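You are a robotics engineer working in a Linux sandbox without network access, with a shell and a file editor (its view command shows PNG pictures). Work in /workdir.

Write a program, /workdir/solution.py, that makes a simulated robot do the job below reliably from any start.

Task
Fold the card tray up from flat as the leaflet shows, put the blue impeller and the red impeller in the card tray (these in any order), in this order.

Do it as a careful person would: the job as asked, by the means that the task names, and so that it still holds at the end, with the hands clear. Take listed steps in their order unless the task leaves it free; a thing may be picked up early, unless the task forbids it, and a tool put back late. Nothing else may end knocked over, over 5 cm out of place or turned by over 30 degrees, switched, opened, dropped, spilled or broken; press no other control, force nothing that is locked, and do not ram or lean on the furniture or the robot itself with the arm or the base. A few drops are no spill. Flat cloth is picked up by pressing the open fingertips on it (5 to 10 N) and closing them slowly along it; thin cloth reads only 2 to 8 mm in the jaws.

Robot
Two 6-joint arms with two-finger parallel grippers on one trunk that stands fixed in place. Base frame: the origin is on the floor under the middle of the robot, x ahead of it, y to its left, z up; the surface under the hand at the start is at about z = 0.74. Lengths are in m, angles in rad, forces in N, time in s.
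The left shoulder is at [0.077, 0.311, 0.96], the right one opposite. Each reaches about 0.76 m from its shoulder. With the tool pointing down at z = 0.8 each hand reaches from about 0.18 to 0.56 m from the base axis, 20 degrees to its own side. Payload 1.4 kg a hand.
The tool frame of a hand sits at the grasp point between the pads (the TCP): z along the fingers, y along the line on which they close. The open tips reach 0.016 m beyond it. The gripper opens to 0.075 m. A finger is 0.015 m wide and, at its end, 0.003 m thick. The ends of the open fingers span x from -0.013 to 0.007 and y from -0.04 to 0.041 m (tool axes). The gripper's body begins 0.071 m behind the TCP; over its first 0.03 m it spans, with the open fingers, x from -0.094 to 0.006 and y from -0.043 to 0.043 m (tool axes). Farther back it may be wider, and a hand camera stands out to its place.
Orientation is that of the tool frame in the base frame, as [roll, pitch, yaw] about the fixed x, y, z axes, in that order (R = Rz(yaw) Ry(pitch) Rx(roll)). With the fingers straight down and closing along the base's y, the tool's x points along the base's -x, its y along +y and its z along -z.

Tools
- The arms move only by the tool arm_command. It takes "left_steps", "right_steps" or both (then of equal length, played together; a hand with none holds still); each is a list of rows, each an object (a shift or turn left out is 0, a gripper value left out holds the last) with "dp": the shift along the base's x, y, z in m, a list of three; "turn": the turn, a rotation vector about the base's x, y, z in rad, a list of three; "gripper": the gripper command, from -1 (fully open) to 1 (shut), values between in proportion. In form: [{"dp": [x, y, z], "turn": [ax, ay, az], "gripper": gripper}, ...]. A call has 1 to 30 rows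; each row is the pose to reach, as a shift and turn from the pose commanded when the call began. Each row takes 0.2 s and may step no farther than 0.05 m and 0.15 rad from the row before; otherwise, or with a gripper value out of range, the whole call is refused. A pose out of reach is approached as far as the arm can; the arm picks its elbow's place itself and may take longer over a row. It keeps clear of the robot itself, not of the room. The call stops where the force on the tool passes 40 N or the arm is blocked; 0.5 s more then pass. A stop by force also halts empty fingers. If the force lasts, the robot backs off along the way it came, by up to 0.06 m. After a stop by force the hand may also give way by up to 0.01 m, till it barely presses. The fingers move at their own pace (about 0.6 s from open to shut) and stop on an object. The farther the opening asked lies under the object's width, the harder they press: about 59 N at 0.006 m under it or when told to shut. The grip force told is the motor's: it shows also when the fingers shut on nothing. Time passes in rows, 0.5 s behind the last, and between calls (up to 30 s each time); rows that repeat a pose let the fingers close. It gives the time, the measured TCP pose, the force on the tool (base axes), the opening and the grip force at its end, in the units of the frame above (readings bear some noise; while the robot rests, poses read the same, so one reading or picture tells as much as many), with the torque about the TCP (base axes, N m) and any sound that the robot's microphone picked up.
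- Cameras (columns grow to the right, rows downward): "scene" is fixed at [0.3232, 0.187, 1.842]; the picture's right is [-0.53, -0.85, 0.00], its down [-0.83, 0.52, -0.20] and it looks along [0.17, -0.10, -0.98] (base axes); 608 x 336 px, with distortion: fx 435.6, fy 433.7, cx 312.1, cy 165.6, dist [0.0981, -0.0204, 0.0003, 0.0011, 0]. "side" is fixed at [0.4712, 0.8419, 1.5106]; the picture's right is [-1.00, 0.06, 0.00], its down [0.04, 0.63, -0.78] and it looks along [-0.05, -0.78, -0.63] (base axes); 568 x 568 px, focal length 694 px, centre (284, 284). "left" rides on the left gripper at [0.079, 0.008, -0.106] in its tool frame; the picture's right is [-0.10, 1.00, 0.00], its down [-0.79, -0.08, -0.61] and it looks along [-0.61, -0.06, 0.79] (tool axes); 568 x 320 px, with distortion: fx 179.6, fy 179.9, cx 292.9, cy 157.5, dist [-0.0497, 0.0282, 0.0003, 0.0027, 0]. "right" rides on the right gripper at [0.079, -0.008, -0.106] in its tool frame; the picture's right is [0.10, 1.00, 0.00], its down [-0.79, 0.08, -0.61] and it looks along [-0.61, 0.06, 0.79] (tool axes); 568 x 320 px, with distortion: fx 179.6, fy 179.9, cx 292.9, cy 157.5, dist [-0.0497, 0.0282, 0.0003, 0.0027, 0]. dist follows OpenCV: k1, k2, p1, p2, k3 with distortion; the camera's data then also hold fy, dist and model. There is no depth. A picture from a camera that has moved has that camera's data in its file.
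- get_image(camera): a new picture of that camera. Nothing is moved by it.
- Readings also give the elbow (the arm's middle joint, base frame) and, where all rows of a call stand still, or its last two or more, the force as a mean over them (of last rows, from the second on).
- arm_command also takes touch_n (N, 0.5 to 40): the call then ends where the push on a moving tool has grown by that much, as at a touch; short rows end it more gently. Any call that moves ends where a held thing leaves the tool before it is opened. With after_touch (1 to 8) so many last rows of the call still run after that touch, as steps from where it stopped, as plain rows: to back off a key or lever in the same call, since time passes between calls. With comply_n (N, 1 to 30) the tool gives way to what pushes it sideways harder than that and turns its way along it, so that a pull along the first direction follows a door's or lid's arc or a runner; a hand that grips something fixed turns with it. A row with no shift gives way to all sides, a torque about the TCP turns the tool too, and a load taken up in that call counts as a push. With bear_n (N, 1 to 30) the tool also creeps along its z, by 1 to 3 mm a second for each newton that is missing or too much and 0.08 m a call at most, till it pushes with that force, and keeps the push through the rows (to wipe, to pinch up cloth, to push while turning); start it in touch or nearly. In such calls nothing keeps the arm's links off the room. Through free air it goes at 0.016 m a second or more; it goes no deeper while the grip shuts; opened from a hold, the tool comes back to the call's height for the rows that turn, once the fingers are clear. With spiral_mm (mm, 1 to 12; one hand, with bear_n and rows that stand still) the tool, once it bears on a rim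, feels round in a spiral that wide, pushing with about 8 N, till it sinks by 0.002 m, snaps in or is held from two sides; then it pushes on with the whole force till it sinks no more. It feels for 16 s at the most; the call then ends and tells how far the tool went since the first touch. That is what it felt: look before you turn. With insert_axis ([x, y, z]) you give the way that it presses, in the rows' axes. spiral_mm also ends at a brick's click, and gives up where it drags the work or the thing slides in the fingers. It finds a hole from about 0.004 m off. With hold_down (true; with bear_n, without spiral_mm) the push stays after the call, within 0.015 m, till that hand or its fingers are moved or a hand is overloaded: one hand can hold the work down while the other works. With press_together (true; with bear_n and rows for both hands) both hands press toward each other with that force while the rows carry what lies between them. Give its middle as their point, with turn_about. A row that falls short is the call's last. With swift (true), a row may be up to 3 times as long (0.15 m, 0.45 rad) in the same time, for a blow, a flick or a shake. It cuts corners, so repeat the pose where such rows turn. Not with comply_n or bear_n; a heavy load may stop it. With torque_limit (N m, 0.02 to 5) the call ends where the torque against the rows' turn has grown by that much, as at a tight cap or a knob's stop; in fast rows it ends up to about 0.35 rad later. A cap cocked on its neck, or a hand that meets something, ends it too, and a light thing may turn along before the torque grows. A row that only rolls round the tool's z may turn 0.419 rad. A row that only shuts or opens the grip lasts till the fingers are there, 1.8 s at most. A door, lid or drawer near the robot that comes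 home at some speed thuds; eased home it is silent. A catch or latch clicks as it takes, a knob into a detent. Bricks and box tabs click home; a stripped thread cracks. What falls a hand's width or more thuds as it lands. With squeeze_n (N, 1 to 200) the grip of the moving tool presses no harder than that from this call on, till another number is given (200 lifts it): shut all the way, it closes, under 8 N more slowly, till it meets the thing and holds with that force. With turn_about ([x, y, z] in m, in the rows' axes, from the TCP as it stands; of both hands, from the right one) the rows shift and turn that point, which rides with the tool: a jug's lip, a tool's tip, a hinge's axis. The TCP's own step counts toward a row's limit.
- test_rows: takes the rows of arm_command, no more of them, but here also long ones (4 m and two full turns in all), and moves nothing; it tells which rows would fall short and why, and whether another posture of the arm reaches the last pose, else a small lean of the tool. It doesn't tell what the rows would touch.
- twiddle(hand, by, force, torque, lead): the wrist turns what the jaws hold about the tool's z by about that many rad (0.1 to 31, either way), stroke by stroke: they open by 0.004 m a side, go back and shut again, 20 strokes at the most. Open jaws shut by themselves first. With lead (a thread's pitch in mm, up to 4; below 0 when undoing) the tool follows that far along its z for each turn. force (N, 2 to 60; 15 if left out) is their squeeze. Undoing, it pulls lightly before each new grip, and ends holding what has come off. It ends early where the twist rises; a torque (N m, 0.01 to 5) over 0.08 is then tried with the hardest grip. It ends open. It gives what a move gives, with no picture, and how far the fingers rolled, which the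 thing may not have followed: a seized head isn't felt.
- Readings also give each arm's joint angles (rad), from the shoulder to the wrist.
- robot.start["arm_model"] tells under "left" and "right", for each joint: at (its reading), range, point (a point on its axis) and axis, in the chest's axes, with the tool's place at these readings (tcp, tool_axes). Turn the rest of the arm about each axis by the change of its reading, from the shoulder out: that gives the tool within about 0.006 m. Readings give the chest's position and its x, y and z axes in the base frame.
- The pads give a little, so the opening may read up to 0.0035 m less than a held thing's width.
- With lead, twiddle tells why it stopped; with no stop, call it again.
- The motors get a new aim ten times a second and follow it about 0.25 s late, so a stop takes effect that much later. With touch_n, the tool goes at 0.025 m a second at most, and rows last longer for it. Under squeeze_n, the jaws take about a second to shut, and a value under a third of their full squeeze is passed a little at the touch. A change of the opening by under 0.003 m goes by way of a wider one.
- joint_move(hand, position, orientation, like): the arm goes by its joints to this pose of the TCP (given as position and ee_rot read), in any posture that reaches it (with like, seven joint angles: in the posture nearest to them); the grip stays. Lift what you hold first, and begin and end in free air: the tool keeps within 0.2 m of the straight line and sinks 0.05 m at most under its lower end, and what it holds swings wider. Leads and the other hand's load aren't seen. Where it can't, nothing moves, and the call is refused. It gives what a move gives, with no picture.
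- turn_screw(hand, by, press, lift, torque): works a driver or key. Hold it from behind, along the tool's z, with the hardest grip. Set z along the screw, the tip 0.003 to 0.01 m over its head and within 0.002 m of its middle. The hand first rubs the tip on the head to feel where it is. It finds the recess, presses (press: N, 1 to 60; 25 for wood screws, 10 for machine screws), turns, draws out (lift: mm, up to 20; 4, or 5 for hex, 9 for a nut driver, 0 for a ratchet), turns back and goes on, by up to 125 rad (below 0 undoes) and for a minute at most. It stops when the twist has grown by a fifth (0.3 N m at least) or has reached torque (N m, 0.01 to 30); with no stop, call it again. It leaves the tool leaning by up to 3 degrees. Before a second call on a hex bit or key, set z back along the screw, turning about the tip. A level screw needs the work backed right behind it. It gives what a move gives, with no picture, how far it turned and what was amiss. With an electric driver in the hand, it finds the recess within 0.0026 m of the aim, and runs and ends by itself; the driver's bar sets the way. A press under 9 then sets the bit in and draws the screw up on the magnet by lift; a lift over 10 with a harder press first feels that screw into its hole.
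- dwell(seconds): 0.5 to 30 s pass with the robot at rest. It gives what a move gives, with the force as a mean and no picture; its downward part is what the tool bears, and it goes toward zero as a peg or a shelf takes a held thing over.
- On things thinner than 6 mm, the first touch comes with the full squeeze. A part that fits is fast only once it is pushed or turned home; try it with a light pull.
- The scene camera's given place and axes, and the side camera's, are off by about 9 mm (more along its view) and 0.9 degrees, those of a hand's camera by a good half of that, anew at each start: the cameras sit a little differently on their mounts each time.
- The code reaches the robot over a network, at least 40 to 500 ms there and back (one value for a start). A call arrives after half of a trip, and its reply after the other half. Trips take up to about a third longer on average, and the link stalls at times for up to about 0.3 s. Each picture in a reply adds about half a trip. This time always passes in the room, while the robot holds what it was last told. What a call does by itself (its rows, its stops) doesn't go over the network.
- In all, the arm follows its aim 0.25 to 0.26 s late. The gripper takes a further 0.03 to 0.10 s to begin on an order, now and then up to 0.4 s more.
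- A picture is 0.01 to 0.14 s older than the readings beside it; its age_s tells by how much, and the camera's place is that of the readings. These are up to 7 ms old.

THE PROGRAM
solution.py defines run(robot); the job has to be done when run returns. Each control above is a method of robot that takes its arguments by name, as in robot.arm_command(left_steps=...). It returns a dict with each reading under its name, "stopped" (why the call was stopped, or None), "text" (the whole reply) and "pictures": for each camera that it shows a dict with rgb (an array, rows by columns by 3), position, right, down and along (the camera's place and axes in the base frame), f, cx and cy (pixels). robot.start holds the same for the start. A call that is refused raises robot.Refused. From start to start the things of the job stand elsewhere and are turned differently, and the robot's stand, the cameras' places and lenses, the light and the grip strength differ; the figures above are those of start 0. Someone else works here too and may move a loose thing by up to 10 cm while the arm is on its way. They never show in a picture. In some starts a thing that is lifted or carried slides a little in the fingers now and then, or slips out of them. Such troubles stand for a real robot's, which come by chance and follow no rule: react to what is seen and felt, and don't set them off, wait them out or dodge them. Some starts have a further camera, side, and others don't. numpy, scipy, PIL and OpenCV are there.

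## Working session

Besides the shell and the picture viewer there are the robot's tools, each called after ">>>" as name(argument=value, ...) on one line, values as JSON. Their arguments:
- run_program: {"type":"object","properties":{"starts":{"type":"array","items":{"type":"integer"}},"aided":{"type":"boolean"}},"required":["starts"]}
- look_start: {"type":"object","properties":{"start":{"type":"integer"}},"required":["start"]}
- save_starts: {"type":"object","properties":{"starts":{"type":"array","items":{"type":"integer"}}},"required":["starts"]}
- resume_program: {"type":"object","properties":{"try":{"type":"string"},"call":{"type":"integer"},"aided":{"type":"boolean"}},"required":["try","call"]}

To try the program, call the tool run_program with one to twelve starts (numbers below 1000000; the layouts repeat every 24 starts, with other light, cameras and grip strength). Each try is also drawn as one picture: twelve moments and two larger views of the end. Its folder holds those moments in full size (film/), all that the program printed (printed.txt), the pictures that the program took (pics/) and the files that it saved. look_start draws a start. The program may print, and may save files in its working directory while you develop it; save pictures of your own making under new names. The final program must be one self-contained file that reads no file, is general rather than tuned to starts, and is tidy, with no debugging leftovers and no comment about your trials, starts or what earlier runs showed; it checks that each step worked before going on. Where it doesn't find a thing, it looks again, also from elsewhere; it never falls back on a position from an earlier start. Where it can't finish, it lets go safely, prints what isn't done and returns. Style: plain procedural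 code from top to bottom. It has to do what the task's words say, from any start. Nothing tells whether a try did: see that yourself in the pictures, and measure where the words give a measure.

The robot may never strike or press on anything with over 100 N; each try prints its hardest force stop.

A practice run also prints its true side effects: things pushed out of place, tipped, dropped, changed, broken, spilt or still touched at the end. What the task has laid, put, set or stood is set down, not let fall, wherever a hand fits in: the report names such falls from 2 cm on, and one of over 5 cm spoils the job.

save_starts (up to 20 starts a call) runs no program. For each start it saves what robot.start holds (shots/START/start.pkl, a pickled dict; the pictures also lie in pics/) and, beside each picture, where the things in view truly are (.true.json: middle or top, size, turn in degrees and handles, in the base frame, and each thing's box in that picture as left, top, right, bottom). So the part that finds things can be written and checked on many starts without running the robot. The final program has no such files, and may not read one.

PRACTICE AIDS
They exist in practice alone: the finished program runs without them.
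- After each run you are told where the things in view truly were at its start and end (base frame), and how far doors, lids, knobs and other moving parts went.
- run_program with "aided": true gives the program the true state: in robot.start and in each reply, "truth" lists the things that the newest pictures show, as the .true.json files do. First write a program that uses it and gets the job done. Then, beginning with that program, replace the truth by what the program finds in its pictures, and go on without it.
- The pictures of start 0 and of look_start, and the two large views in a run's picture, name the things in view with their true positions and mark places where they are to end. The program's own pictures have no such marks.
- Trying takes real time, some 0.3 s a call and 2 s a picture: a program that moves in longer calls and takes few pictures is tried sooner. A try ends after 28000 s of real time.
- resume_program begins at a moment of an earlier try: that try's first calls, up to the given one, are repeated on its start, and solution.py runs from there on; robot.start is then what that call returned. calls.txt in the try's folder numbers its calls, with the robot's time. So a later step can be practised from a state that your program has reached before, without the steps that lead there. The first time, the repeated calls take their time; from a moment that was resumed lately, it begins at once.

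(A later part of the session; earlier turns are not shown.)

```bash
cd /workdir; cat src/e_look.py src/f_paths.py
```

```text
# ---------------------------------------------------------------- looking

FINGER_TIPS = np.array([[0.0057, 0.0397, 0.016], [0.0057, -0.0397, 0.016]])
LOW_CORNER = FINGER_TIPS.mean(0)


def look(camera):
    return make_view(camera, S['robot'].get_image(camera=camera)['pictures'][camera])


def spread_of(place=0.0, yaw=0.0, creases=0.0, camera=(0.0, 0.0)):
    return np.r_[place, place, yaw, np.zeros(12) + creases, [camera[0]] * 3, [camera[1]] * 3]


def find_blank(view):
    """The flat card anywhere in reach, with its end 0 toward the left; None if it does not show."""
    tray = search_tray(view, np.zeros(15), np.arange(0.24, 0.72, 0.015), np.arange(-0.36, 0.36, 0.015),
                       np.radians(np.arange(0, 180, 6)))
    tray, _, _, quality = fit_outline([view], tray, spread_of(0.03, 0.2, camera=(0.004, 0.001)), (8, 6, 4, 3, 3))
    return tray if quality > 0.55 else None


def viewing_place(hand, target, R, distance):
    """Where the tool has to be for the hand's camera to see the target well."""
    return target - apply(R, S['mount'][hand][0] + distance * np.array([-sind(24), 0, cosd(24)]))


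def viewpoints(hand, target, count):
    """Tool poses from which the hand sees the target, as unlike each other as can be, in a short round."""
    heading = np.degrees(np.arctan2(*(target - SHOULDER[hand])[1::-1]))
    yaw, pitch, roll = box_points((-75, -40, 0, 40, 75), (-12, 8, 28), (-28, 0, 28)).T
    R = facing(heading + yaw, pitch, roll)
    p = viewing_place(hand, target, R, 0.29)
    q = solve(hand, p, R)[0]
    good = np.flatnonzero((flight_room(hand, q) > 0.008) & (free_room(hand, p, R, 0.075) > 0.008))
    if not len(good):
        return []
    apart = np.linalg.norm((q[:, None] - q) * [1, 1, 1, 1, 1, 0.6], axis=-1)
    chosen = [min(good, key=lambda i: abs(yaw[i]) + abs(pitch[i] - 10) + abs(roll[i]))]
    while len(chosen) < min(count, len(good)):
        chosen.append(good[apart[good][:, chosen].min(1).argmax()])
    order = min(itertools.permutations(chosen[1:]), key=lambda rest: apart[[chosen[0], *rest[:-1]], rest].sum() if rest else 0)
    return [(p[i], R[i]) for i in [chosen[0], *order]]


def sight_blank(hand, view):
    """The camera's pose as the flat card shows it, relative to the card; None if the card does not show well."""
    tray, steps = S['tray'], np.arange(-0.06, 0.061, 0.008)
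    seen = search_tray(view, tray, tray[0] + steps, tray[1] + steps, tray[2] + np.radians(np.arange(-9, 10, 3)))
    seen, change, information, quality = fit_outline([view], seen, spread_of(camera=(0.012, 0.05)), (16, 12, 9, 6, 4, 3, 3))
    if quality < 0.6:
        return None
    camera, back = shifted(view, change), rot(2, -seen[2])
    doubt = np.linalg.inv(information + np.eye(6)) * 0.3 + np.diag([0.0005**2] * 3 + [0.002**2] * 3)
    return {'hand': hand, 'q': view['q'], 'p': back @ (camera['p'] - [seen[0], seen[1], 0]), 'R': back @ camera['R'],
            'weight': np.linalg.cholesky(np.linalg.inv(doubt)).T}


def tips_in_picture(hand, view, error):
    place, axes = S['mount'][hand]
    return project({**view, 'p': place + error[9:12], 'R': turn(error[12:15]) @ axes}, FINGER_TIPS)


def sight_fingers(hand, views):
    """The pixels of the two open fingertips: the ends of what is dark in every picture."""
    light = np.max([view['rgb'].mean(-1) for view in views], 0).astype(np.float32)
    pixels = []
    for expected in tips_in_picture(hand, views[0], S['error'][hand]):
        spots = expected + box_points(np.arange(-16, 16, 0.25), np.arange(-16, 16, 0.25), [0])[:, :2]
        values = sample(light, spots)
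        dark, bright = np.percentile(values, (3, 60))
        spots = spots[values < (dark + bright) / 2]
        if dark > 0.6 * bright:
            return None
        pixels.append(spots[np.argsort(spots[:, 1], kind='stable')[:160]].mean(0))
    return views[0], np.array(pixels)


def touch_card(hand):
    """Press the shut fingertips on the card's floor in several postures; gives the joint angles at each touch."""
    way = unit((S['tray'] - np.r_[SHOULDER[hand], np.zeros(12)])[:2])
    frame, touches = np.r_[S['tray'][:2] - 0.03 * way, np.arctan2(way[1], way[0])], []
    for R in (facing(-55, 15), facing(0, 28), facing(55, 15)):
        above, near, down, pressed = placed(frame, [key((0, 0, height), R, 0, LOW_CORNER * 1000, (0, 0, -press), rows) for
                                                    height, press, rows in ((70, 0, 1), (14, 0, 1), (-2, 0, 4), (2, 7, 4))])
        if free_room(hand, np.array([tool_place(above), tool_place(down)]), np.array([down['R']] * 2), 0).min() > 0.005:
            fly(hand, tool_place(above), above['R'], 0)
            play(hand, [near, down, pressed], step=0.025)
            touches.append(loaded_joints(hand))
            play(hand, [near, above], step=0.025)
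    park(hand)
    return np.reshape(touches, (-1, 6))


def fit_arms(sights, fingers, touches, guess):
    """Find the arms' errors and the card's pose that explain all sights and touches."""
    def unpack(x):
        return dict(zip(HANDS, x[:32].reshape(2, 16) * ARM_ERROR)), guess + x[32:] * [0.015, 0.015, 0.03]

    def misfit(x):
        errors, (u, v, yaw) = unpack(x)
        parts = [x]
        for hand in {sight['hand'] for sight in sights}:
            q, p, R, weight = (np.array([s[name] for s in sights if s['hand'] == hand]) for name in ('q', 'p', 'R', 'weight'))
            camera = camera_pose(hand, q, errors[hand])
            miss = np.c_[camera[0] - p @ rot(2, yaw).T - [u, v, 0], turn_between(rot(2, yaw) @ R, camera[1])]
            parts.append(apply(weight, miss).ravel())
            if fingers.get(hand):
                view, pixels = fingers[hand]
                parts.append((tips_in_picture(hand, view, errors[hand]) - pixels).ravel() / 0.5)
            if hand in touches:
                p, R = true_pose(hand, touches[hand], errors[hand])
                parts.append(((p + R @ LOW_CORNER)[:, 2] - TABLE - 0.003) / 0.001)
        return np.concatenate(parts)

    errors, S['tray'][:3] = unpack(least_squares(misfit, np.zeros(35), loss='soft_l1', f_scale=2, max_nfev=8).x)
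    S['error'].update(errors)


def survey(view):
    """Chart the table, the leaflet and the impellers from a picture of the scene camera."""
    leaflet = find_leaflet(view, S['tray'])
    if leaflet is not None:
        S['leaflet'] = leaflet
    for colour in COLOURS:
        found = find_impeller(view, colour, S['tray'], 0.65)
        if found:
            S['impeller'][colour] = found[0]
    map_table(view, S['tray'])


def calibrate():
    """Learn the errors of both arms and of the fixed cameras by looking at the flat card from many sides."""
    for hand in HANDS:
        park(hand)
    after = None
    for _ in range(4):
        view = look('scene')
        before = find_blank(view)
        if before is None:
            wait(1)
            continue
        S['tray'] = before.copy()
        survey(view)
        sights, fingers = [], {}
        for hand in HANDS:
            views = []
            for p, R in viewpoints(hand, np.r_[S['tray'][:2], TABLE], 6):
                fly(hand, p, R, OPEN / 1000)
                views.append(look(hand))
                sights += filter(None, [sight_blank(hand, views[-1])])
                if len(views) == 1:
                    fit_arms(sights, fingers, {}, before[:3])
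            fingers[hand] = views and sight_fingers(hand, views)
            park(hand)
        view = look('scene')
        after = fit_outline([view], before, spread_of(0.03, 0.2, camera=(0.004, 0.001)), (6, 4, 3, 3))
        still = after[3] > 0.55 and abs(rim_points(after[0]) - rim_points(before)).max() < 0.005
        if still and all(sum(sight['hand'] == hand for sight in sights) >= 3 for hand in HANDS):
            views = {camera: view if camera == 'scene' else look(camera) for camera in S['fixed']}
            fit_arms(sights, fingers, {}, before[:3])
            fit_arms(sights, fingers, {hand: touch_card(hand) for hand in HANDS}, before[:3])
            for camera in views:
                align_camera(camera, views[camera])
            survey(shifted(view, S['error']['scene']))
            return
    raise Trouble('the flat card could not be measured')


def align_camera(camera, view):
    """Correct a fixed camera's pose so that it sees the card where the hands see it."""
    tray, steps = S['tray'], np.arange(-0.05, 0.051, 0.006)
    seen = search_tray(view, tray, tray[0] + steps, tray[1] + steps, tray[2] + np.radians([-3, 0, 3]))
    first = np.r_[tray[:2] - seen[:2], np.zeros(4)]
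    _, change, _, quality = fit_outline([shifted(view, first)], tray, spread_of(camera=(0.012, 0.016)), (8, 6, 4, 3, 3))
    if quality > 0.5:
        S['error'][camera] = first + change
    elif camera != 'scene':
        S['fixed'] = ['scene']


def locate(hand=None, changed=()):
    """Measure the tray and the impellers anew; changed names creases with the angles that they may have taken."""
    views = [look(camera) for camera in ([hand] if hand else []) + S['fixed']]
    S['tray'] = track_tray(views, changed)
    if hand:
        near, _, _, quality = fit_outline(views[:1], S['tray'], spread_of(0.002, 0.012), (4, 3, 3))
        if quality > 0.4:
            S['tray'] = near
    for colour in COLOURS:
        found = find_impeller(views[1 if hand else 0], colour, S['impeller'].get(colour, S['tray']), 0.65)
        if found and found[1] > 0.6:
            S['impeller'][colour] = found[0]


def track_tray(views, changed):
    tray, _, _, quality = fit_outline(views, S['tray'], spread_of(0.015, 0.08, 0.1))
    return tray


# ---------------------------------------------------------------- hand paths
# Way points in the frame of one side of the tray: (n, t, height) in mm, angles in degrees.
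# A stance tells which hand works on which side, heading along t (face 1), against it (-1) or
# toward the tray's middle (0), with its fingertips pitched so far ahead, and where along the side.

Stance = collections.namedtuple('Stance', 'hand side face pitch t')
GRIP_DEPTH = 26
EAR_ANGLE, END_ANGLE = 83, 88  # how upright a wall is held while its ear, or an end, is folded


def along(stance, roll=0):
    """The hand rolled toward the tray's middle. The finger numbered like the face is the inner one."""
    return rot(1, -np.radians(roll)) @ facing(90 * stance.face, stance.pitch)


def inward(pitch, lean=0):
    return rot(0, -np.radians(lean)) @ facing(180, pitch)


def hover(stance, n, gap=OPEN, height=110):
    return key((n, stance.t if stance.face else 0, height), along(stance) if stance.face else inward(stance.pitch), gap)


def panel_span(stance):
    """Where the panel that is prised up on this side has its crease, and its length."""
    return (HALF_WIDTH, WALL_HEIGHT) if stance.side in WALL else (INNER_CREASE, FLAP_END - INNER_CREASE)


def nip_path(stance, angle):
    """Press both open fingers down, the outer one just beyond a panel's edge, and close them to nip the panel."""
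    crease, length = panel_span(stance)
    n, R = crease + length * cosd(angle) + 1.5 * sind(angle) + min(5 + angle / 4, 9), along(stance, -3)

    def at(height, apart, gap, press=0, share=1, rows=1):
        point = [n, stance.t, height] + R[:, 1] * stance.face * apart * (1 - share)
        return key(point, R, gap, pad(stance.face, apart * (1 - 2 * share)), (0, 0, -press), rows)

    return [at(14 + angle, OPEN, OPEN), at(0, OPEN, OPEN, rows=2), at(0, OPEN, OPEN, 16, 0.4, 3)], [at(0, 70, 55, 16, 0.4, 3)]


def prise_path(stance, n, span, top):
    """Roll the hand about its inner finger, which pins the card at n, so that the outer one lifts the panel."""
    def at(height, roll, gap, force=(0, 0, 0), rows=1):
        return key((n, stance.t, height), along(stance, roll), gap, pad(stance.face, span), force, rows)

    lift = [at(3, roll, span - 12, (-3, 0, -16)) for roll in [1, *np.arange(5, top, 5), top, top, top]]
    return lift, [at(5, top * 2 / 3, OPEN, rows=2), at(40, 0, OPEN)]


def pinch_path(stance, angle):
    """Straddle a sloping wall and close on it. Gives those two paths and the depth of the grip."""
    face, lean = stance.face, np.interp(angle, (33, 46, 63, 90), (25, 12, 12, -15))
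    R = along(stance, -lean)
    up, out = np.array([sind(lean), 0, cosd(lean)]), np.array([cosd(lean), 0, -sind(lean)])
    depth = min(GRIP_DEPTH, (WALL_HEIGHT * sind(angle) - 6.5) / cosd(lean))

    def needed(a):
        return (depth * max(sind(90 - lean - a), 0) + 3) / cosd(90 - lean - a)

    def outer(a, apart, gap, away=0, above=0, force=(0, 0, 0), rows=1):
        edge = np.array([HALF_WIDTH + WALL_HEIGHT * cosd(a) + 1.5 * sind(a), stance.t, 1.5 + WALL_HEIGHT * sind(a) - 1.5 * cosd(a)])
        return key(edge + away * out + above * up, R, gap, pad(-face, apart) + depth * up @ R, force, rows)

    wide = min(72, needed(angle) + 26)
    straddle = [outer(angle, wide, wide, 9, depth + 15), outer(angle, wide, wide, 9), outer(angle, wide, wide, -2, rows=2)]
    close = [outer(angle, needed(angle) + 4, needed(angle) + 4, -2, rows=2)]
    close += [outer(a, needed(a), needed(a) - 3, force=(0, 0, -5)) for a in np.linspace(angle, 90 - lean, 7)[1:]]
    return straddle, close + [outer(90 - lean, 3, 0, force=(0, 0, -5), rows=2)], depth


def wall_key(stance, angle, depth=GRIP_DEPTH, gap=0, press=0, above=0, rows=1):
    """A wall held between the fingers at this angle; the tip is on its crease."""
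    tip = pad() - (WALL_HEIGHT - depth) * along(stance)[2]
    return key((HALF_WIDTH, stance.t, 1.5 + above), along(stance, angle - 90), gap, tip, (0, 0, -press), rows)


def clamp_key(stance, n, angle=END_ANGLE, gap=0, press=0, above=0, rows=1):
    """A side wall held from the end of the tray, so far from its middle; the stance's t tells which wall."""
    sign, up = np.sign(stance.t), WALL_HEIGHT - GRIP_DEPTH + above
    point = (n, sign * (HALF_WIDTH + up * cosd(angle)), 1.5 + up * sind(angle))
    return key(point, inward(stance.pitch, sign * (90 - angle)), gap, force=(0, 0, -press), rows=rows)


def ear_path(stance, wall, ear):
    """The inner finger swings an ear in while the fingers open round its wall; they then squeeze it toward that wall.

    Places are those of the inner finger: along the wall from the ear's crease, and inward from the wall."""
    sign = np.sign(stance.t)
    axes = np.array([[1, 0, 0], [0, -sign * sind(wall), cosd(wall)], [0, sign * cosd(wall), sind(wall)]]).T

    def at(x, y, gap, force=(0, 0), rows=1, height=22):
        return key([EAR_CREASE, sign * HALF_WIDTH, 1.5] + axes @ [x, y, height], inward(stance.pitch, sign * (90 - wall)),
                   gap, pad(sign, gap), axes[:, :2] @ force, rows)

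    behind = -25 + 58 * sind(min(ear, 0))
    push = [at(37, behind, 0, height=80), at(37, behind, 0), at(37, -20, 0)]
    for x, y in ((37, -12), (37, -4), (36, 4), (35, 11), (33, 18), (30, 24), (25, 30), (18, 35), (9, 38), (0, 39)):
        push.append(at(x, y, y + 24, 0.9 * unit(np.array([-y - 8, x - 8]))))
    squeeze = [at(-9, 40, 63, (-0.8, -0.3)), at(-18, 38, 50, (-0.8, -0.5), 2), at(-32, 30, 31.5, (-0.6, 0), 3),
               at(-44, 22.5, 24, (-0.5, 0), 2), at(-44, 22.5, 24, (-0.5, 0), 7)]
    leave = [at(-30, 38, 39.5, rows=2), at(-15, 47, 47, (0, 0.5), 2), at(-8, 54, 53, (0, 1), 2),
             at(-8, 68, 67, (0, 1), 2), at(-8, 66, OPEN, rows=2), at(-8, 66, OPEN, height=80)]
    return push, squeeze, leave


def flap_key(stance, n, height, finger, force=(0, 0), roll=-25, gap=50, rows=1):
    return key((n, stance.t, height), along(stance, roll), gap, pad(finger * stance.face, gap), (force[0], 0, force[1]), rows)


def scoop_path(stance, n, height):
    """The outer finger slides under the end flap's raised edge, which is at that place, and swings the flap up."""
    low = max(6, height / 2)
    keys = [flap_key(stance, n + 16, height + 28, -1), flap_key(stance, n + 15, low + 5, -1),
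            flap_key(stance, n + 12, low, -1, rows=2), flap_key(stance, n - 10, low, -1, rows=2)]
    first = np.degrees(np.arctan2(low, n - 10 - OUTER_CREASE))
    for angle, radius in ((8, 108), (15, 106), (25, 103), (40, 98), (55, 95), (70, 94)):
        if angle > first + 2:
            force = (-1.2 * sind(angle) - 0.3, 1.2 * cosd(angle))
            keys.append(flap_key(stance, OUTER_CREASE + radius * cosd(angle), 1.5 + radius * sind(angle), -1, force))
    return keys + [flap_key(stance, 98, 95, -1, (-2, 0), rows=4), flap_key(stance, 150, 100, -1, (-0.5, 0)),
                   flap_key(stance, 190, 112, -1)]


def roll_path(stance):
    """The inner finger pushes the flap up, over the ears and down inside; then both press it to the outer wall."""
    up = [flap_key(stance, 200, 112, 1), flap_key(stance, 197, 72, 1), flap_key(stance, 170, 74, 1, (-0.8, 0)),
          flap_key(stance, 135, 86, 1, (-1.6, 0.4)), flap_key(stance, 100, 93, 1, (-2, 0))]
    over = [flap_key(stance, 78, 87, 1, (-3, -1.2)), flap_key(stance, 63, 71, 1, (-1.2, -2.8)),
            flap_key(stance, 58, 52, 1, (-1.2, -2), -14, rows=3), flap_key(stance, 60, 37, 1, (-2, -1.8), -9, 43, 3),
            flap_key(stance, 67, 28, 1, (-3, -2), -6, 33, 3)]
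    pinch = [flap_key(stance, 77, 24, 1, (-1, 0), -3, 21, 3), {**flap_key(stance, 89.5, 22, 1, roll=0, gap=9, rows=5), 'gap': 0}]
    leave = [flap_key(stance, 79, 22, 1, roll=0, gap=30, rows=3), flap_key(stance, 79, 85, 1, roll=0, gap=30)]
    return up, over, pinch, leave


def seat_path(stance, press):
    """Press on the rolled end with the shut fingers, so that its tabs go into their slots."""
    def at(height, force=0, rows=1):
        return key((94, stance.t, height), inward(stance.pitch), 0, force=(0, 0, -force), rows=rows)
    return [at(92), at(72), at(62, rows=3), at(62, press / 2, 3), at(62, press, 3), at(62, press, 2)], [at(64, rows=2), at(92)]


def stem_key(heading, pitch, height=0, gap=0, rows=1):
    """An impeller held by its stem, in a frame at its foot, so far above the table."""
    return key((0, 0, 38 + pitch / 30 + height), facing(heading, pitch), gap, pad() - [0, 0, 6], rows=rows)
```

```bash
cd /workdir; cat src/g_plan.py src/h_job.py
```

```text
# ---------------------------------------------------------------- choosing where and how to work
# A task is a stance with its way points. The merit of a tray pose for a task is the least room
# that the hand keeps from its limits and from other things; an impeller in the way caps it.

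AMPLE, CAPPED = 0.02, 0.003
POSES = box_points(np.arange(0.29, 0.60, 0.015), np.arange(-0.26, 0.27, 0.02), np.radians(np.arange(20, 150, 7)))
END_HAND = {0: 'left', 2: 'right'}
FAR_WALL, NEAR_WALL = 3, 1


def on_table(poses, side, points):
    """Points in a side's frame, for each of these tray poses in the base frame."""
    spin = rot(2, poses[:, 2] + side * np.pi / 2)
    return points @ np.swapaxes(spin, 1, 2) + np.c_[poses[:, :2], np.full(len(poses), TABLE)][:, None], spin


def impeller_distance(colour, points):
    offset = points - S['impeller'][colour]
    across = np.hypot(offset[..., 0], offset[..., 1])
    return np.minimum(np.maximum(across - 0.028, offset[..., 2] - 0.028), np.maximum(across - 0.006, offset[..., 2] - 0.047))


def task_poses(task, poses):
    stance, keys = task
    p, spin = on_table(poses, stance.side, np.array([tool_place(k) for k in keys]))
    return p, spin[:, None] @ np.array([k['R'] for k in keys]), np.array([k['gap'] for k in keys])


def outline_at(poses):
    """The tray's cut edges and the corners of its floor, for each of these poses."""
    points = rim_points(np.r_[0, 0, 0, S['tray'][3:]])[RIM_CUT | (RIM_PANEL == 2)][::4] - TABLE * UP
    return on_table(poses, 0, points)[0]


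def capped(room, points, radii=0):
    for colour in S['impeller']:
        near = (impeller_distance(colour, points) - radii).reshape(len(room), -1).min(1) < 0.012
        room = np.where(near, np.minimum(room, CAPPED + 0.05 * (room - CAPPED)), room)
    return np.minimum(room, AMPLE)


def task_merit(task, poses):
    p, R, gap = task_poses(task, poses)
    room = free_room(task[0].hand, p, R, gap).min(1)
    pressing = [k['p'] for k in task[1] if k['force'][2] < -8]
    if pressing:
        room = np.minimum(room, map_value(S['inside'], on_table(poses, task[0].side, np.array(pressing))[0]).min(1) - 0.012)
    return capped(room, *hand_balls(p, R, gap))


def card_merit(poses):
    points = outline_at(poses)
    room = np.minimum(np.minimum(leaflet_distance(points), map_value(S['clutter'], points)), points[..., 0] - 0.165).min(1)
    return capped(np.minimum(room - 0.008, map_value(S['inside'], poses) - 0.055), points)


def way_between(start, goal):
    return np.linspace(start, goal, 9)[1:]


def best_pose(start, grip, needs):
    """The pose to which the grip can slide the tray that best suits the needs, and its merit.

    Each need is a list of tasks of which one has to be possible."""
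    poses = np.r_[[start], POSES[(np.linalg.norm(POSES[:, :2] - start[:2], axis=1) < 0.25) & (abs(POSES[:, 2] - start[2]) < 1.2)]]
    merit = card_merit(poses)
    merit[0] = max(merit[0], 0.008)
    for tasks in [[grip]] + needs:
        keep = (merit > max(-0.004, np.percentile(merit, 40) - 0.012)) | (np.arange(len(merit)) == 0)
        poses = poses[keep]
        merit = np.minimum(merit[keep], np.max([task_merit(task, poses) for task in tasks], 0))
    effort = np.linalg.norm((poses - start) * [1, 1, 0.15], axis=1)
    score = merit - 0.025 * effort - 0.002 * (effort > 0)
    best = np.argsort(-score)[:120]
    ways = way_between(start, poses[best]).reshape(-1, 3)
    allowance = max(0, -card_merit(start[None])[0])
    on_way = np.minimum(card_merit(ways) + allowance + 0.004, task_merit(grip, ways)).reshape(8, -1).min(0)
    score = score[best] - np.where(effort[best] > 0, np.maximum(merit[best] - np.where(on_way > 0.008, AMPLE, on_way), 0), 0)
    return poses[best[score.argmax()]], score.max()


def wall_stances(side, places=(0,), pitches=(15, 27)):
    return [Stance(hand, side, face, pitch, t) for hand in HANDS for face in (1, -1) for pitch in pitches for t in places]


def prising_keys(stance, top):
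    return [nip_path(stance, 0)[0][-1], prise_path(stance, panel_span(stance)[0], 60, top)[0][-1]]


def raising_task(stance, top=35):
    return stance, [hover(stance, 80)] + prising_keys(stance, top)


def gripping_task(stance, angle):
    straddle, close, _ = pinch_path(stance, angle)
    return stance, [hover(stance, 80), straddle[0], straddle[1], close[-1], wall_key(stance, 80)]


def wall_needs(side):
    stances = wall_stances(side, (0, 45, -45))
    return [[raising_task(stance) for stance in stances], [gripping_task(stance, 30) for stance in stances]]


def creasing_task(stance, peak):
    return stance, [wall_key(stance, angle) for angle in (80, 105, (105 + peak) / 2, peak)] + [hover(stance, 80)]


def clamp_stance(end, wall):
    """The hand of that end on one of the side walls."""
    return Stance(END_HAND[end], end, 0, 30, 1 if wall == end + 1 else -1)


def clamp_place(end):
    return 56 if ('end', end) in S['done'] else 66


def clamping_task(end, wall):
    stance, n = clamp_stance(end, wall), clamp_place(end)
    return stance, [clamp_key(stance, n, press=16), clamp_key(stance, n, 70, 45), clamp_key(stance, n, 70, 45, above=55),
                    clamp_key(stance, n, 85, OPEN, above=72)]


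def ear_tasks(end, wall):
    tasks = []
    for stance in (clamp_stance(end, wall)._replace(pitch=pitch) for pitch in (28, 18)):
        push, squeeze, leave = ear_path(stance, EAR_ANGLE, -20 if wall == FAR_WALL else 0)
        tasks.append((stance, [hover(stance, 120), push[0], push[1], push[8], push[-1], squeeze[-1], leave[-2], leave[-1]]))
    return tasks


def flap_tasks(end):
    tasks = []
    for stance in (Stance(END_HAND[end], end, face, pitch, 0) for face in (1, -1) for pitch in (15, 25, 5)):
        up, over, pinch, _ = roll_path(stance)
        scoop = scoop_path(stance, 217, 13)
        tasks.append((stance, [hover(stance, 170), *prising_keys(stance, 35), scoop[0], scoop[2], up[0], up[1], over[0], pinch[-1]]))
    return tasks


def seat_tasks(end):
    return [(stance, seat_path(stance, 18)[0][::4]) for stance in (Stance(END_HAND[end], end, 0, pitch, 0) for pitch in (10, 25))]


def held_needs(end, wall):
    """What is still to be done at one end while that wall is held from the other, and the hold that follows."""
    needs = [] if ('ear', end, wall) in S['done'] else [ear_tasks(end, wall)]
    if wall == FAR_WALL:
        return needs + [[clamping_task(2 - end, NEAR_WALL)]]
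    if end == 2 and needs:
        return needs + [[clamping_task(2, FAR_WALL)]]
    return needs + [flap_tasks(end), seat_tasks(end)] + ([[clamping_task(0, NEAR_WALL)]] if end == 0 else [])


def best_task(tasks, pitch=15):
    """The task that suits the tray where it lies, and its merit; the first ones and short flights are preferred."""
    merits, scores = [task_merit(task, S['tray'][None, :3])[0] for task in tasks], []
    for number, (task, merit) in enumerate(zip(tasks, merits)):
        p, R, _ = task_poses(task, S['tray'][None, :3])
        travel = abs(solve(task[0].hand, p[0, 0], R[0, 0])[0] - S['now'][task[0].hand]).max()
        scores.append(min(merit, 0.012) - 0.002 * min(travel, 1) - 0.00003 * (abs(task[0].t) + abs(task[0].pitch - pitch)) - 1e-5 * number)
    return tasks[np.argmax(scores)], merits[np.argmax(scores)]


# ---------------------------------------------------------------- the steps

def side_frame(side, pose=None):
    return (S['tray'] if pose is None else pose)[:3] + [0, 0, side * np.pi / 2]


def crease_angle(index):
    return np.degrees(S['tray'][index])


def move(stance, keys, **options):
    play(stance.hand, placed(side_frame(stance.side), keys), **options)


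def fly_to(stance, k):
    k = placed(side_frame(stance.side), [k])[0]
    fly(stance.hand, tool_place(k), k['R'], k['gap'])


def look_from(stance, k, changed=()):
    """Go to a way point above the work and measure the tray, unless that has just been done from there."""
    if S['holder'] is None or S['holder'].hand == stance.hand:
        park(OTHER[stance.hand])
    goal = placed(side_frame(stance.side), [k])[0]
    p, R = true_pose(stance.hand, S['aim'][stance.hand])
    there = np.linalg.norm(p - tool_place(goal)) < 0.04 and np.linalg.norm(turn_between(R, goal['R'])) < 0.25
    if not there:
        fly_to(stance, k)
    if changed or not there:
        locate(stance.hand, changed)


def unmoved(pose):
    return np.linalg.norm((S['tray'][:3] - pose) * [1, 1, 0.15]) < 0.025


def slide(stance, grip, goal):
    """Slide the tray, held in this grip, to the goal."""
    if abs(goal - S['tray'][:3]).max() > 1e-3:
        play(stance.hand, [placed(side_frame(stance.side, pose), [grip])[0] for pose in way_between(S['tray'][:3], goal)])
        S['tray'][:3] = goal


def check_gap(hand, least, most, what):
    if not least <= finger_gap(hand) * 1000 <= most:
        raise Trouble(f'the {hand} hand does not hold {what}')


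def prise(stance, angle):
    """Bend up a panel that lies too flat to be gripped. Gives the angle at which it will come to rest."""
    hand, frame = stance.hand, side_frame(stance.side)
    top = max(top for top in (35, 40, 45) if top == 35 or task_merit((stance, prising_keys(stance, top)), S['tray'][None, :3]) > 0)
    press, nip = nip_path(stance, angle)
    move(stance, press[:1], step=0.03)
    move(stance, press[1:])
    move(stance, nip, squeeze_n=9)
    span = finger_gap(hand) * 1000
    p, R = tool_now(hand)
    n, _, height = (p + R @ pad(stance.face, span) / 1000 - [frame[0], frame[1], TABLE]) @ rot(2, frame[2]) * 1000
    S['height error'][hand] = np.clip(height - 3 - 7 * sind(stance.pitch), -6, 6) / 1000
    lift, leave = prise_path(stance, n, span, top)
    move(stance, lift)
    move(stance, leave, step=0.02, squeeze_n=200)
    return np.interp(angle + top + 3, (38, 52, 78), (14, 23, 37))


def pinch(stance, angle):
    straddle, close, depth = pinch_path(stance, angle)
    move(stance, straddle[:1], step=0.03)
    move(stance, straddle[1:])
    move(stance, close)
    check_gap(stance.hand, 1, 4.5, 'the wall')
    return depth


def let_wall_go(stance, angle, depth):
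    move(stance, [wall_key(stance, angle, depth), wall_key(stance, angle, depth, 50, rows=2)])
    move(stance, [wall_key(stance, angle, depth, 50, above=48), hover(stance, 80)], step=0.03)


def raising_tasks(side, top=35):
    return [raising_task(stance, top) for stance in wall_stances(side, (0, 45, -45), (15, 21, 27))]


def raise_wall(side):
    """Bring a side wall up so far that it can be gripped well."""
    pitch, pose = (15, 27, 21)[S['tried']['up', side] // 2 % 3], S['tray'][:3].copy()
    task, merit = best_task(raising_tasks(side, 45), pitch)
    if merit < 0.001:
        task, merit = best_task(raising_tasks(side), pitch)
    if merit < -0.004:
        raise Trouble('no hand reaches the wall')
    if make_way([task], [pose]):
        return False
    stance = task[0]
    look_from(stance, hover(stance, 80))
    if crease_angle(WALL[side]) < 28 and unmoved(pose):
        S['tray'][WALL[side]] = np.radians(prise(stance, max(crease_angle(WALL[side]), 0)))
        move(stance, [hover(stance, 80)], step=0.03)
        locate(stance.hand, [(WALL[side], np.arange(0, 56, 4))])
    return crease_angle(WALL[side]) >= 28


def crease_wall(side, peak, least, then):
    """Bend a wall past upright so that it springs back no farther than wanted; slide the tray to suit what comes then."""
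    pose, plans = S['tray'][:3].copy(), []
    tasks = [gripping_task(stance, crease_angle(WALL[side])) for stance in wall_stances(side, (0, 45, -45))]
    merits = np.array([task_merit(task, pose[None])[0] - 0.00004 * abs(task[0].t) for task in tasks])
    for number in np.argsort(-merits):
        stance = tasks[number][0]
        if merits[number] > -0.004 and sum(plan[1][0][:3] == stance[:3] for plan in plans) < 1:
            goal, merit = best_pose(pose, (stance, [wall_key(stance, 80)]), [[creasing_task(stance, peak)]])
            plans.append((min(merit, merits[number] + 0.004), tasks[number], goal))
    if not plans:
        raise Trouble('no hand reaches the wall')
    _, task, goal = max(plans, key=lambda plan: plan[0])
    stance, grip = task[0], wall_key(task[0], 80)
    while peak > 90 and task_merit(creasing_task(stance, peak), goal[None])[0] < -0.004:
        peak -= 4
    after = best_pose(goal, (stance, [grip, hover(stance, 80)]), then)[0]
    if make_way([task], [pose]) or make_way([(stance, [grip])], np.r_[way_between(pose, goal), way_between(goal, after)]) \
            or make_way([creasing_task(stance, peak)], [goal]):
        return False
    look_from(stance, hover(stance, 80))
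    if not unmoved(pose):
        return False
    depth = pinch(stance, crease_angle(WALL[side]))
    move(stance, [wall_key(stance, 80, depth)])
    slide(stance, wall_key(stance, 80, depth), goal)
    rest = np.interp(peak, (80, 128, 134, 140, 155), (38, 72, 78, 83, 91))
    if peak > 90:
        move(stance, [wall_key(stance, angle, depth, press=6) for angle in (90, peak - 15, peak)])
        wait(4)
    grip = wall_key(stance, max(rest + 2, 70), depth)
    move(stance, [grip])
    check_gap(stance.hand, 1, 4.5, 'the wall')
    slide(stance, grip, after)
    let_wall_go(stance, max(rest + 2, 70), depth)
    S['tray'][WALL[side]] = np.radians(rest)
    ears = [EAR[(side - 1, 1)], EAR[((side + 1) % 4, -1)]]
    locate(stance.hand, [(WALL[side], np.arange(30, 111, 4))] + [(ear, np.arange(-40, 11, 5)) for ear in ears])
    return crease_angle(WALL[side]) >= least


def release():
    """The hand that holds the tray lets it go."""
    if S['holder']:
        stance, S['holder'] = S['holder'], None
        n, wall = clamp_place(stance.side), WALL[(stance.side + stance.t) % 4]
        angle = np.clip(S['rest'] + 4, 78, END_ANGLE)
        move(stance, [clamp_key(stance, n, angle, rows=4), clamp_key(stance, n, angle, 36, rows=3)])
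        move(stance, [clamp_key(stance, n, angle, 36, above=62)], step=0.025)
        S['tray'][wall] = np.radians(S['rest'])


def clamp(end, wall, needs):
    """Grip a wall from one end of the tray, and slide the tray to a pose that suits the needs."""
    release()
    task, n, pose = clamping_task(end, wall), clamp_place(end), S['tray'][:3].copy()
    stance = task[0]
    goal, _ = best_pose(pose, (stance, task[1][:1]), needs)
    if make_way([task], np.r_[[pose], way_between(pose, goal)]) or \
            make_way([max(tasks, key=lambda task: task_merit(task, goal[None])[0]) for tasks in needs], [goal]):
        return False
    look_from(stance, task[1][-1], [(WALL[wall], np.arange(50, 101, 4))])
    if not unmoved(pose):
        return False
    S['rest'] = np.clip(crease_angle(WALL[wall]), 60, 100)
    move(stance, [clamp_key(stance, n, S['rest'], 42, above=45)], step=0.03)
    move(stance, [clamp_key(stance, n, S['rest'], 42), clamp_key(stance, n, S['rest'], rows=4)], step=0.02)
    check_gap(stance.hand, 1, 4.5, 'the wall')
    S['holder'] = stance
    slide(stance, clamp_key(stance, n, max(S['rest'], 78)), goal)
    return True


def hold_for(end, wall, angle):
    """Have the other end's hand hold the tray down by a wall, at that angle and in a pose that suits the work at this end."""
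    task, pose = clamping_task(2 - end, wall), S['tray'][None, :3]
    stance, n = task[0], clamp_place(2 - end)
    if not (S['holder'] == stance and 0.001 < finger_gap(stance.hand) < 0.0045):
        if task_merit(task, pose)[0] < -0.004:
            grips = itertools.product((0, 2), (NEAR_WALL, FAR_WALL))
            clamp(*max(grips, key=lambda grip: task_merit(clamping_task(*grip), pose)[0]), [[task]])
            return False
        if not clamp(2 - end, wall, held_needs(end, wall)):
            return False
        move(stance, [clamp_key(stance, n, 80, press=6)])
    move(stance, [clamp_key(stance, n, angle, press=15)])
    S['tray'][WALL[wall]] = np.radians(angle)
    return True


def fold_ear(end, wall):
    if not hold_for(end, wall, EAR_ANGLE):
        return False
    stance = best_task(ear_tasks(end, wall), 28)[0][0]
    ear = EAR[end, stance.t]
    look_from(stance, hover(stance, 120, 0))
    push, squeeze, leave = ear_path(stance, np.clip(crease_angle(WALL[wall]), 75, 95), crease_angle(ear))
    move(stance, push[:1], step=0.03)
    move(stance, push[1:], step=0.015)
    move(stance, squeeze)
    move(stance, leave[:-1])
    move(stance, [leave[-1], hover(stance, 120, 0)], step=0.025)
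    S['tray'][ear] = np.radians(82)
    locate(stance.hand, [(ear, np.arange(-30, 101, 5))])
    return crease_angle(ear) > 72


def flap_edge(end):
    """How far out and how high the free edge of an end flap is, in mm."""
    edge = rim_points(np.r_[0, 0, 0, S['tray'][3:]], side_axes(end)[None, :, 0] * FLAP_END / 1000, np.array([INNER[end]]))[0]
    return abs(edge[0]) * 1000, (edge[2] - TABLE) * 1000 - 1.5


def roll_end(end):
    """Fold an end flap up, over the ears and down inside, till its tabs click into the floor."""
    if not hold_for(end, NEAR_WALL, END_ANGLE):
        return False
    stance = best_task(flap_tasks(end))[0][0]
    hand, flap = stance.hand, [OUTER[end], TOP[end], INNER[end]]
    if crease_angle(OUTER[end]) < 25:
        look_from(stance, hover(stance, 170))
        if flap_edge(end)[1] < 10.5:
            S['tray'][INNER[end]] = np.radians(prise(stance, max(crease_angle(INNER[end]), 0)))
            move(stance, [hover(stance, 170)], step=0.03)
            locate(hand, [(INNER[end], np.arange(0, 41, 3))])
            if flap_edge(end)[1] < 10.5:
                return False
        scoop = scoop_path(stance, *flap_edge(end))
        move(stance, scoop[:1], step=0.03)
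        move(stance, scoop[1:4])
        move(stance, scoop[4:-1])
        move(stance, [scoop[-1], roll_path(stance)[0][0]], step=0.025)
        S['tray'][flap] = np.radians([39, 1, max(17, crease_angle(INNER[end]))])
        locate(hand, [(OUTER[end], np.arange(0, 61, 5))])
        if crease_angle(OUTER[end]) < 25:
            return False
    up, over, pinch_keys, leave = roll_path(stance)
    S['clicks'] = 0
    if np.linalg.norm(true_pose(hand, S['aim'][hand])[0] - tool_place(placed(side_frame(end), up)[0])) > 0.03:
        fly_to(stance, up[0])
    move(stance, up, step=0.015)
    move(stance, over)
    move(stance, pinch_keys)
    home = 0.004 < finger_gap(hand) < 0.012
    move(stance, leave[:1])
    move(stance, leave[1:], step=0.025)
    S['tray'][flap] = np.radians([90, 80, 100] if home else [50, 55, 35])
    if home:
        seat = best_task(seat_tasks(end))[0][0]
        fly_to(seat, seat_path(seat, 0)[0][0])
        for t, force in ((0, 16), (30, 18), (-30, 18)):
            for keys in seat_path(seat._replace(t=t), force):
                move(seat, keys)
            if S['clicks'] >= 2:
                break
        move(seat, [hover(seat, 130, 0)], step=0.03)
    locate(hand, [(OUTER[end], np.arange(30, 96, 5))])
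    return home and crease_angle(OUTER[end]) > 80
```

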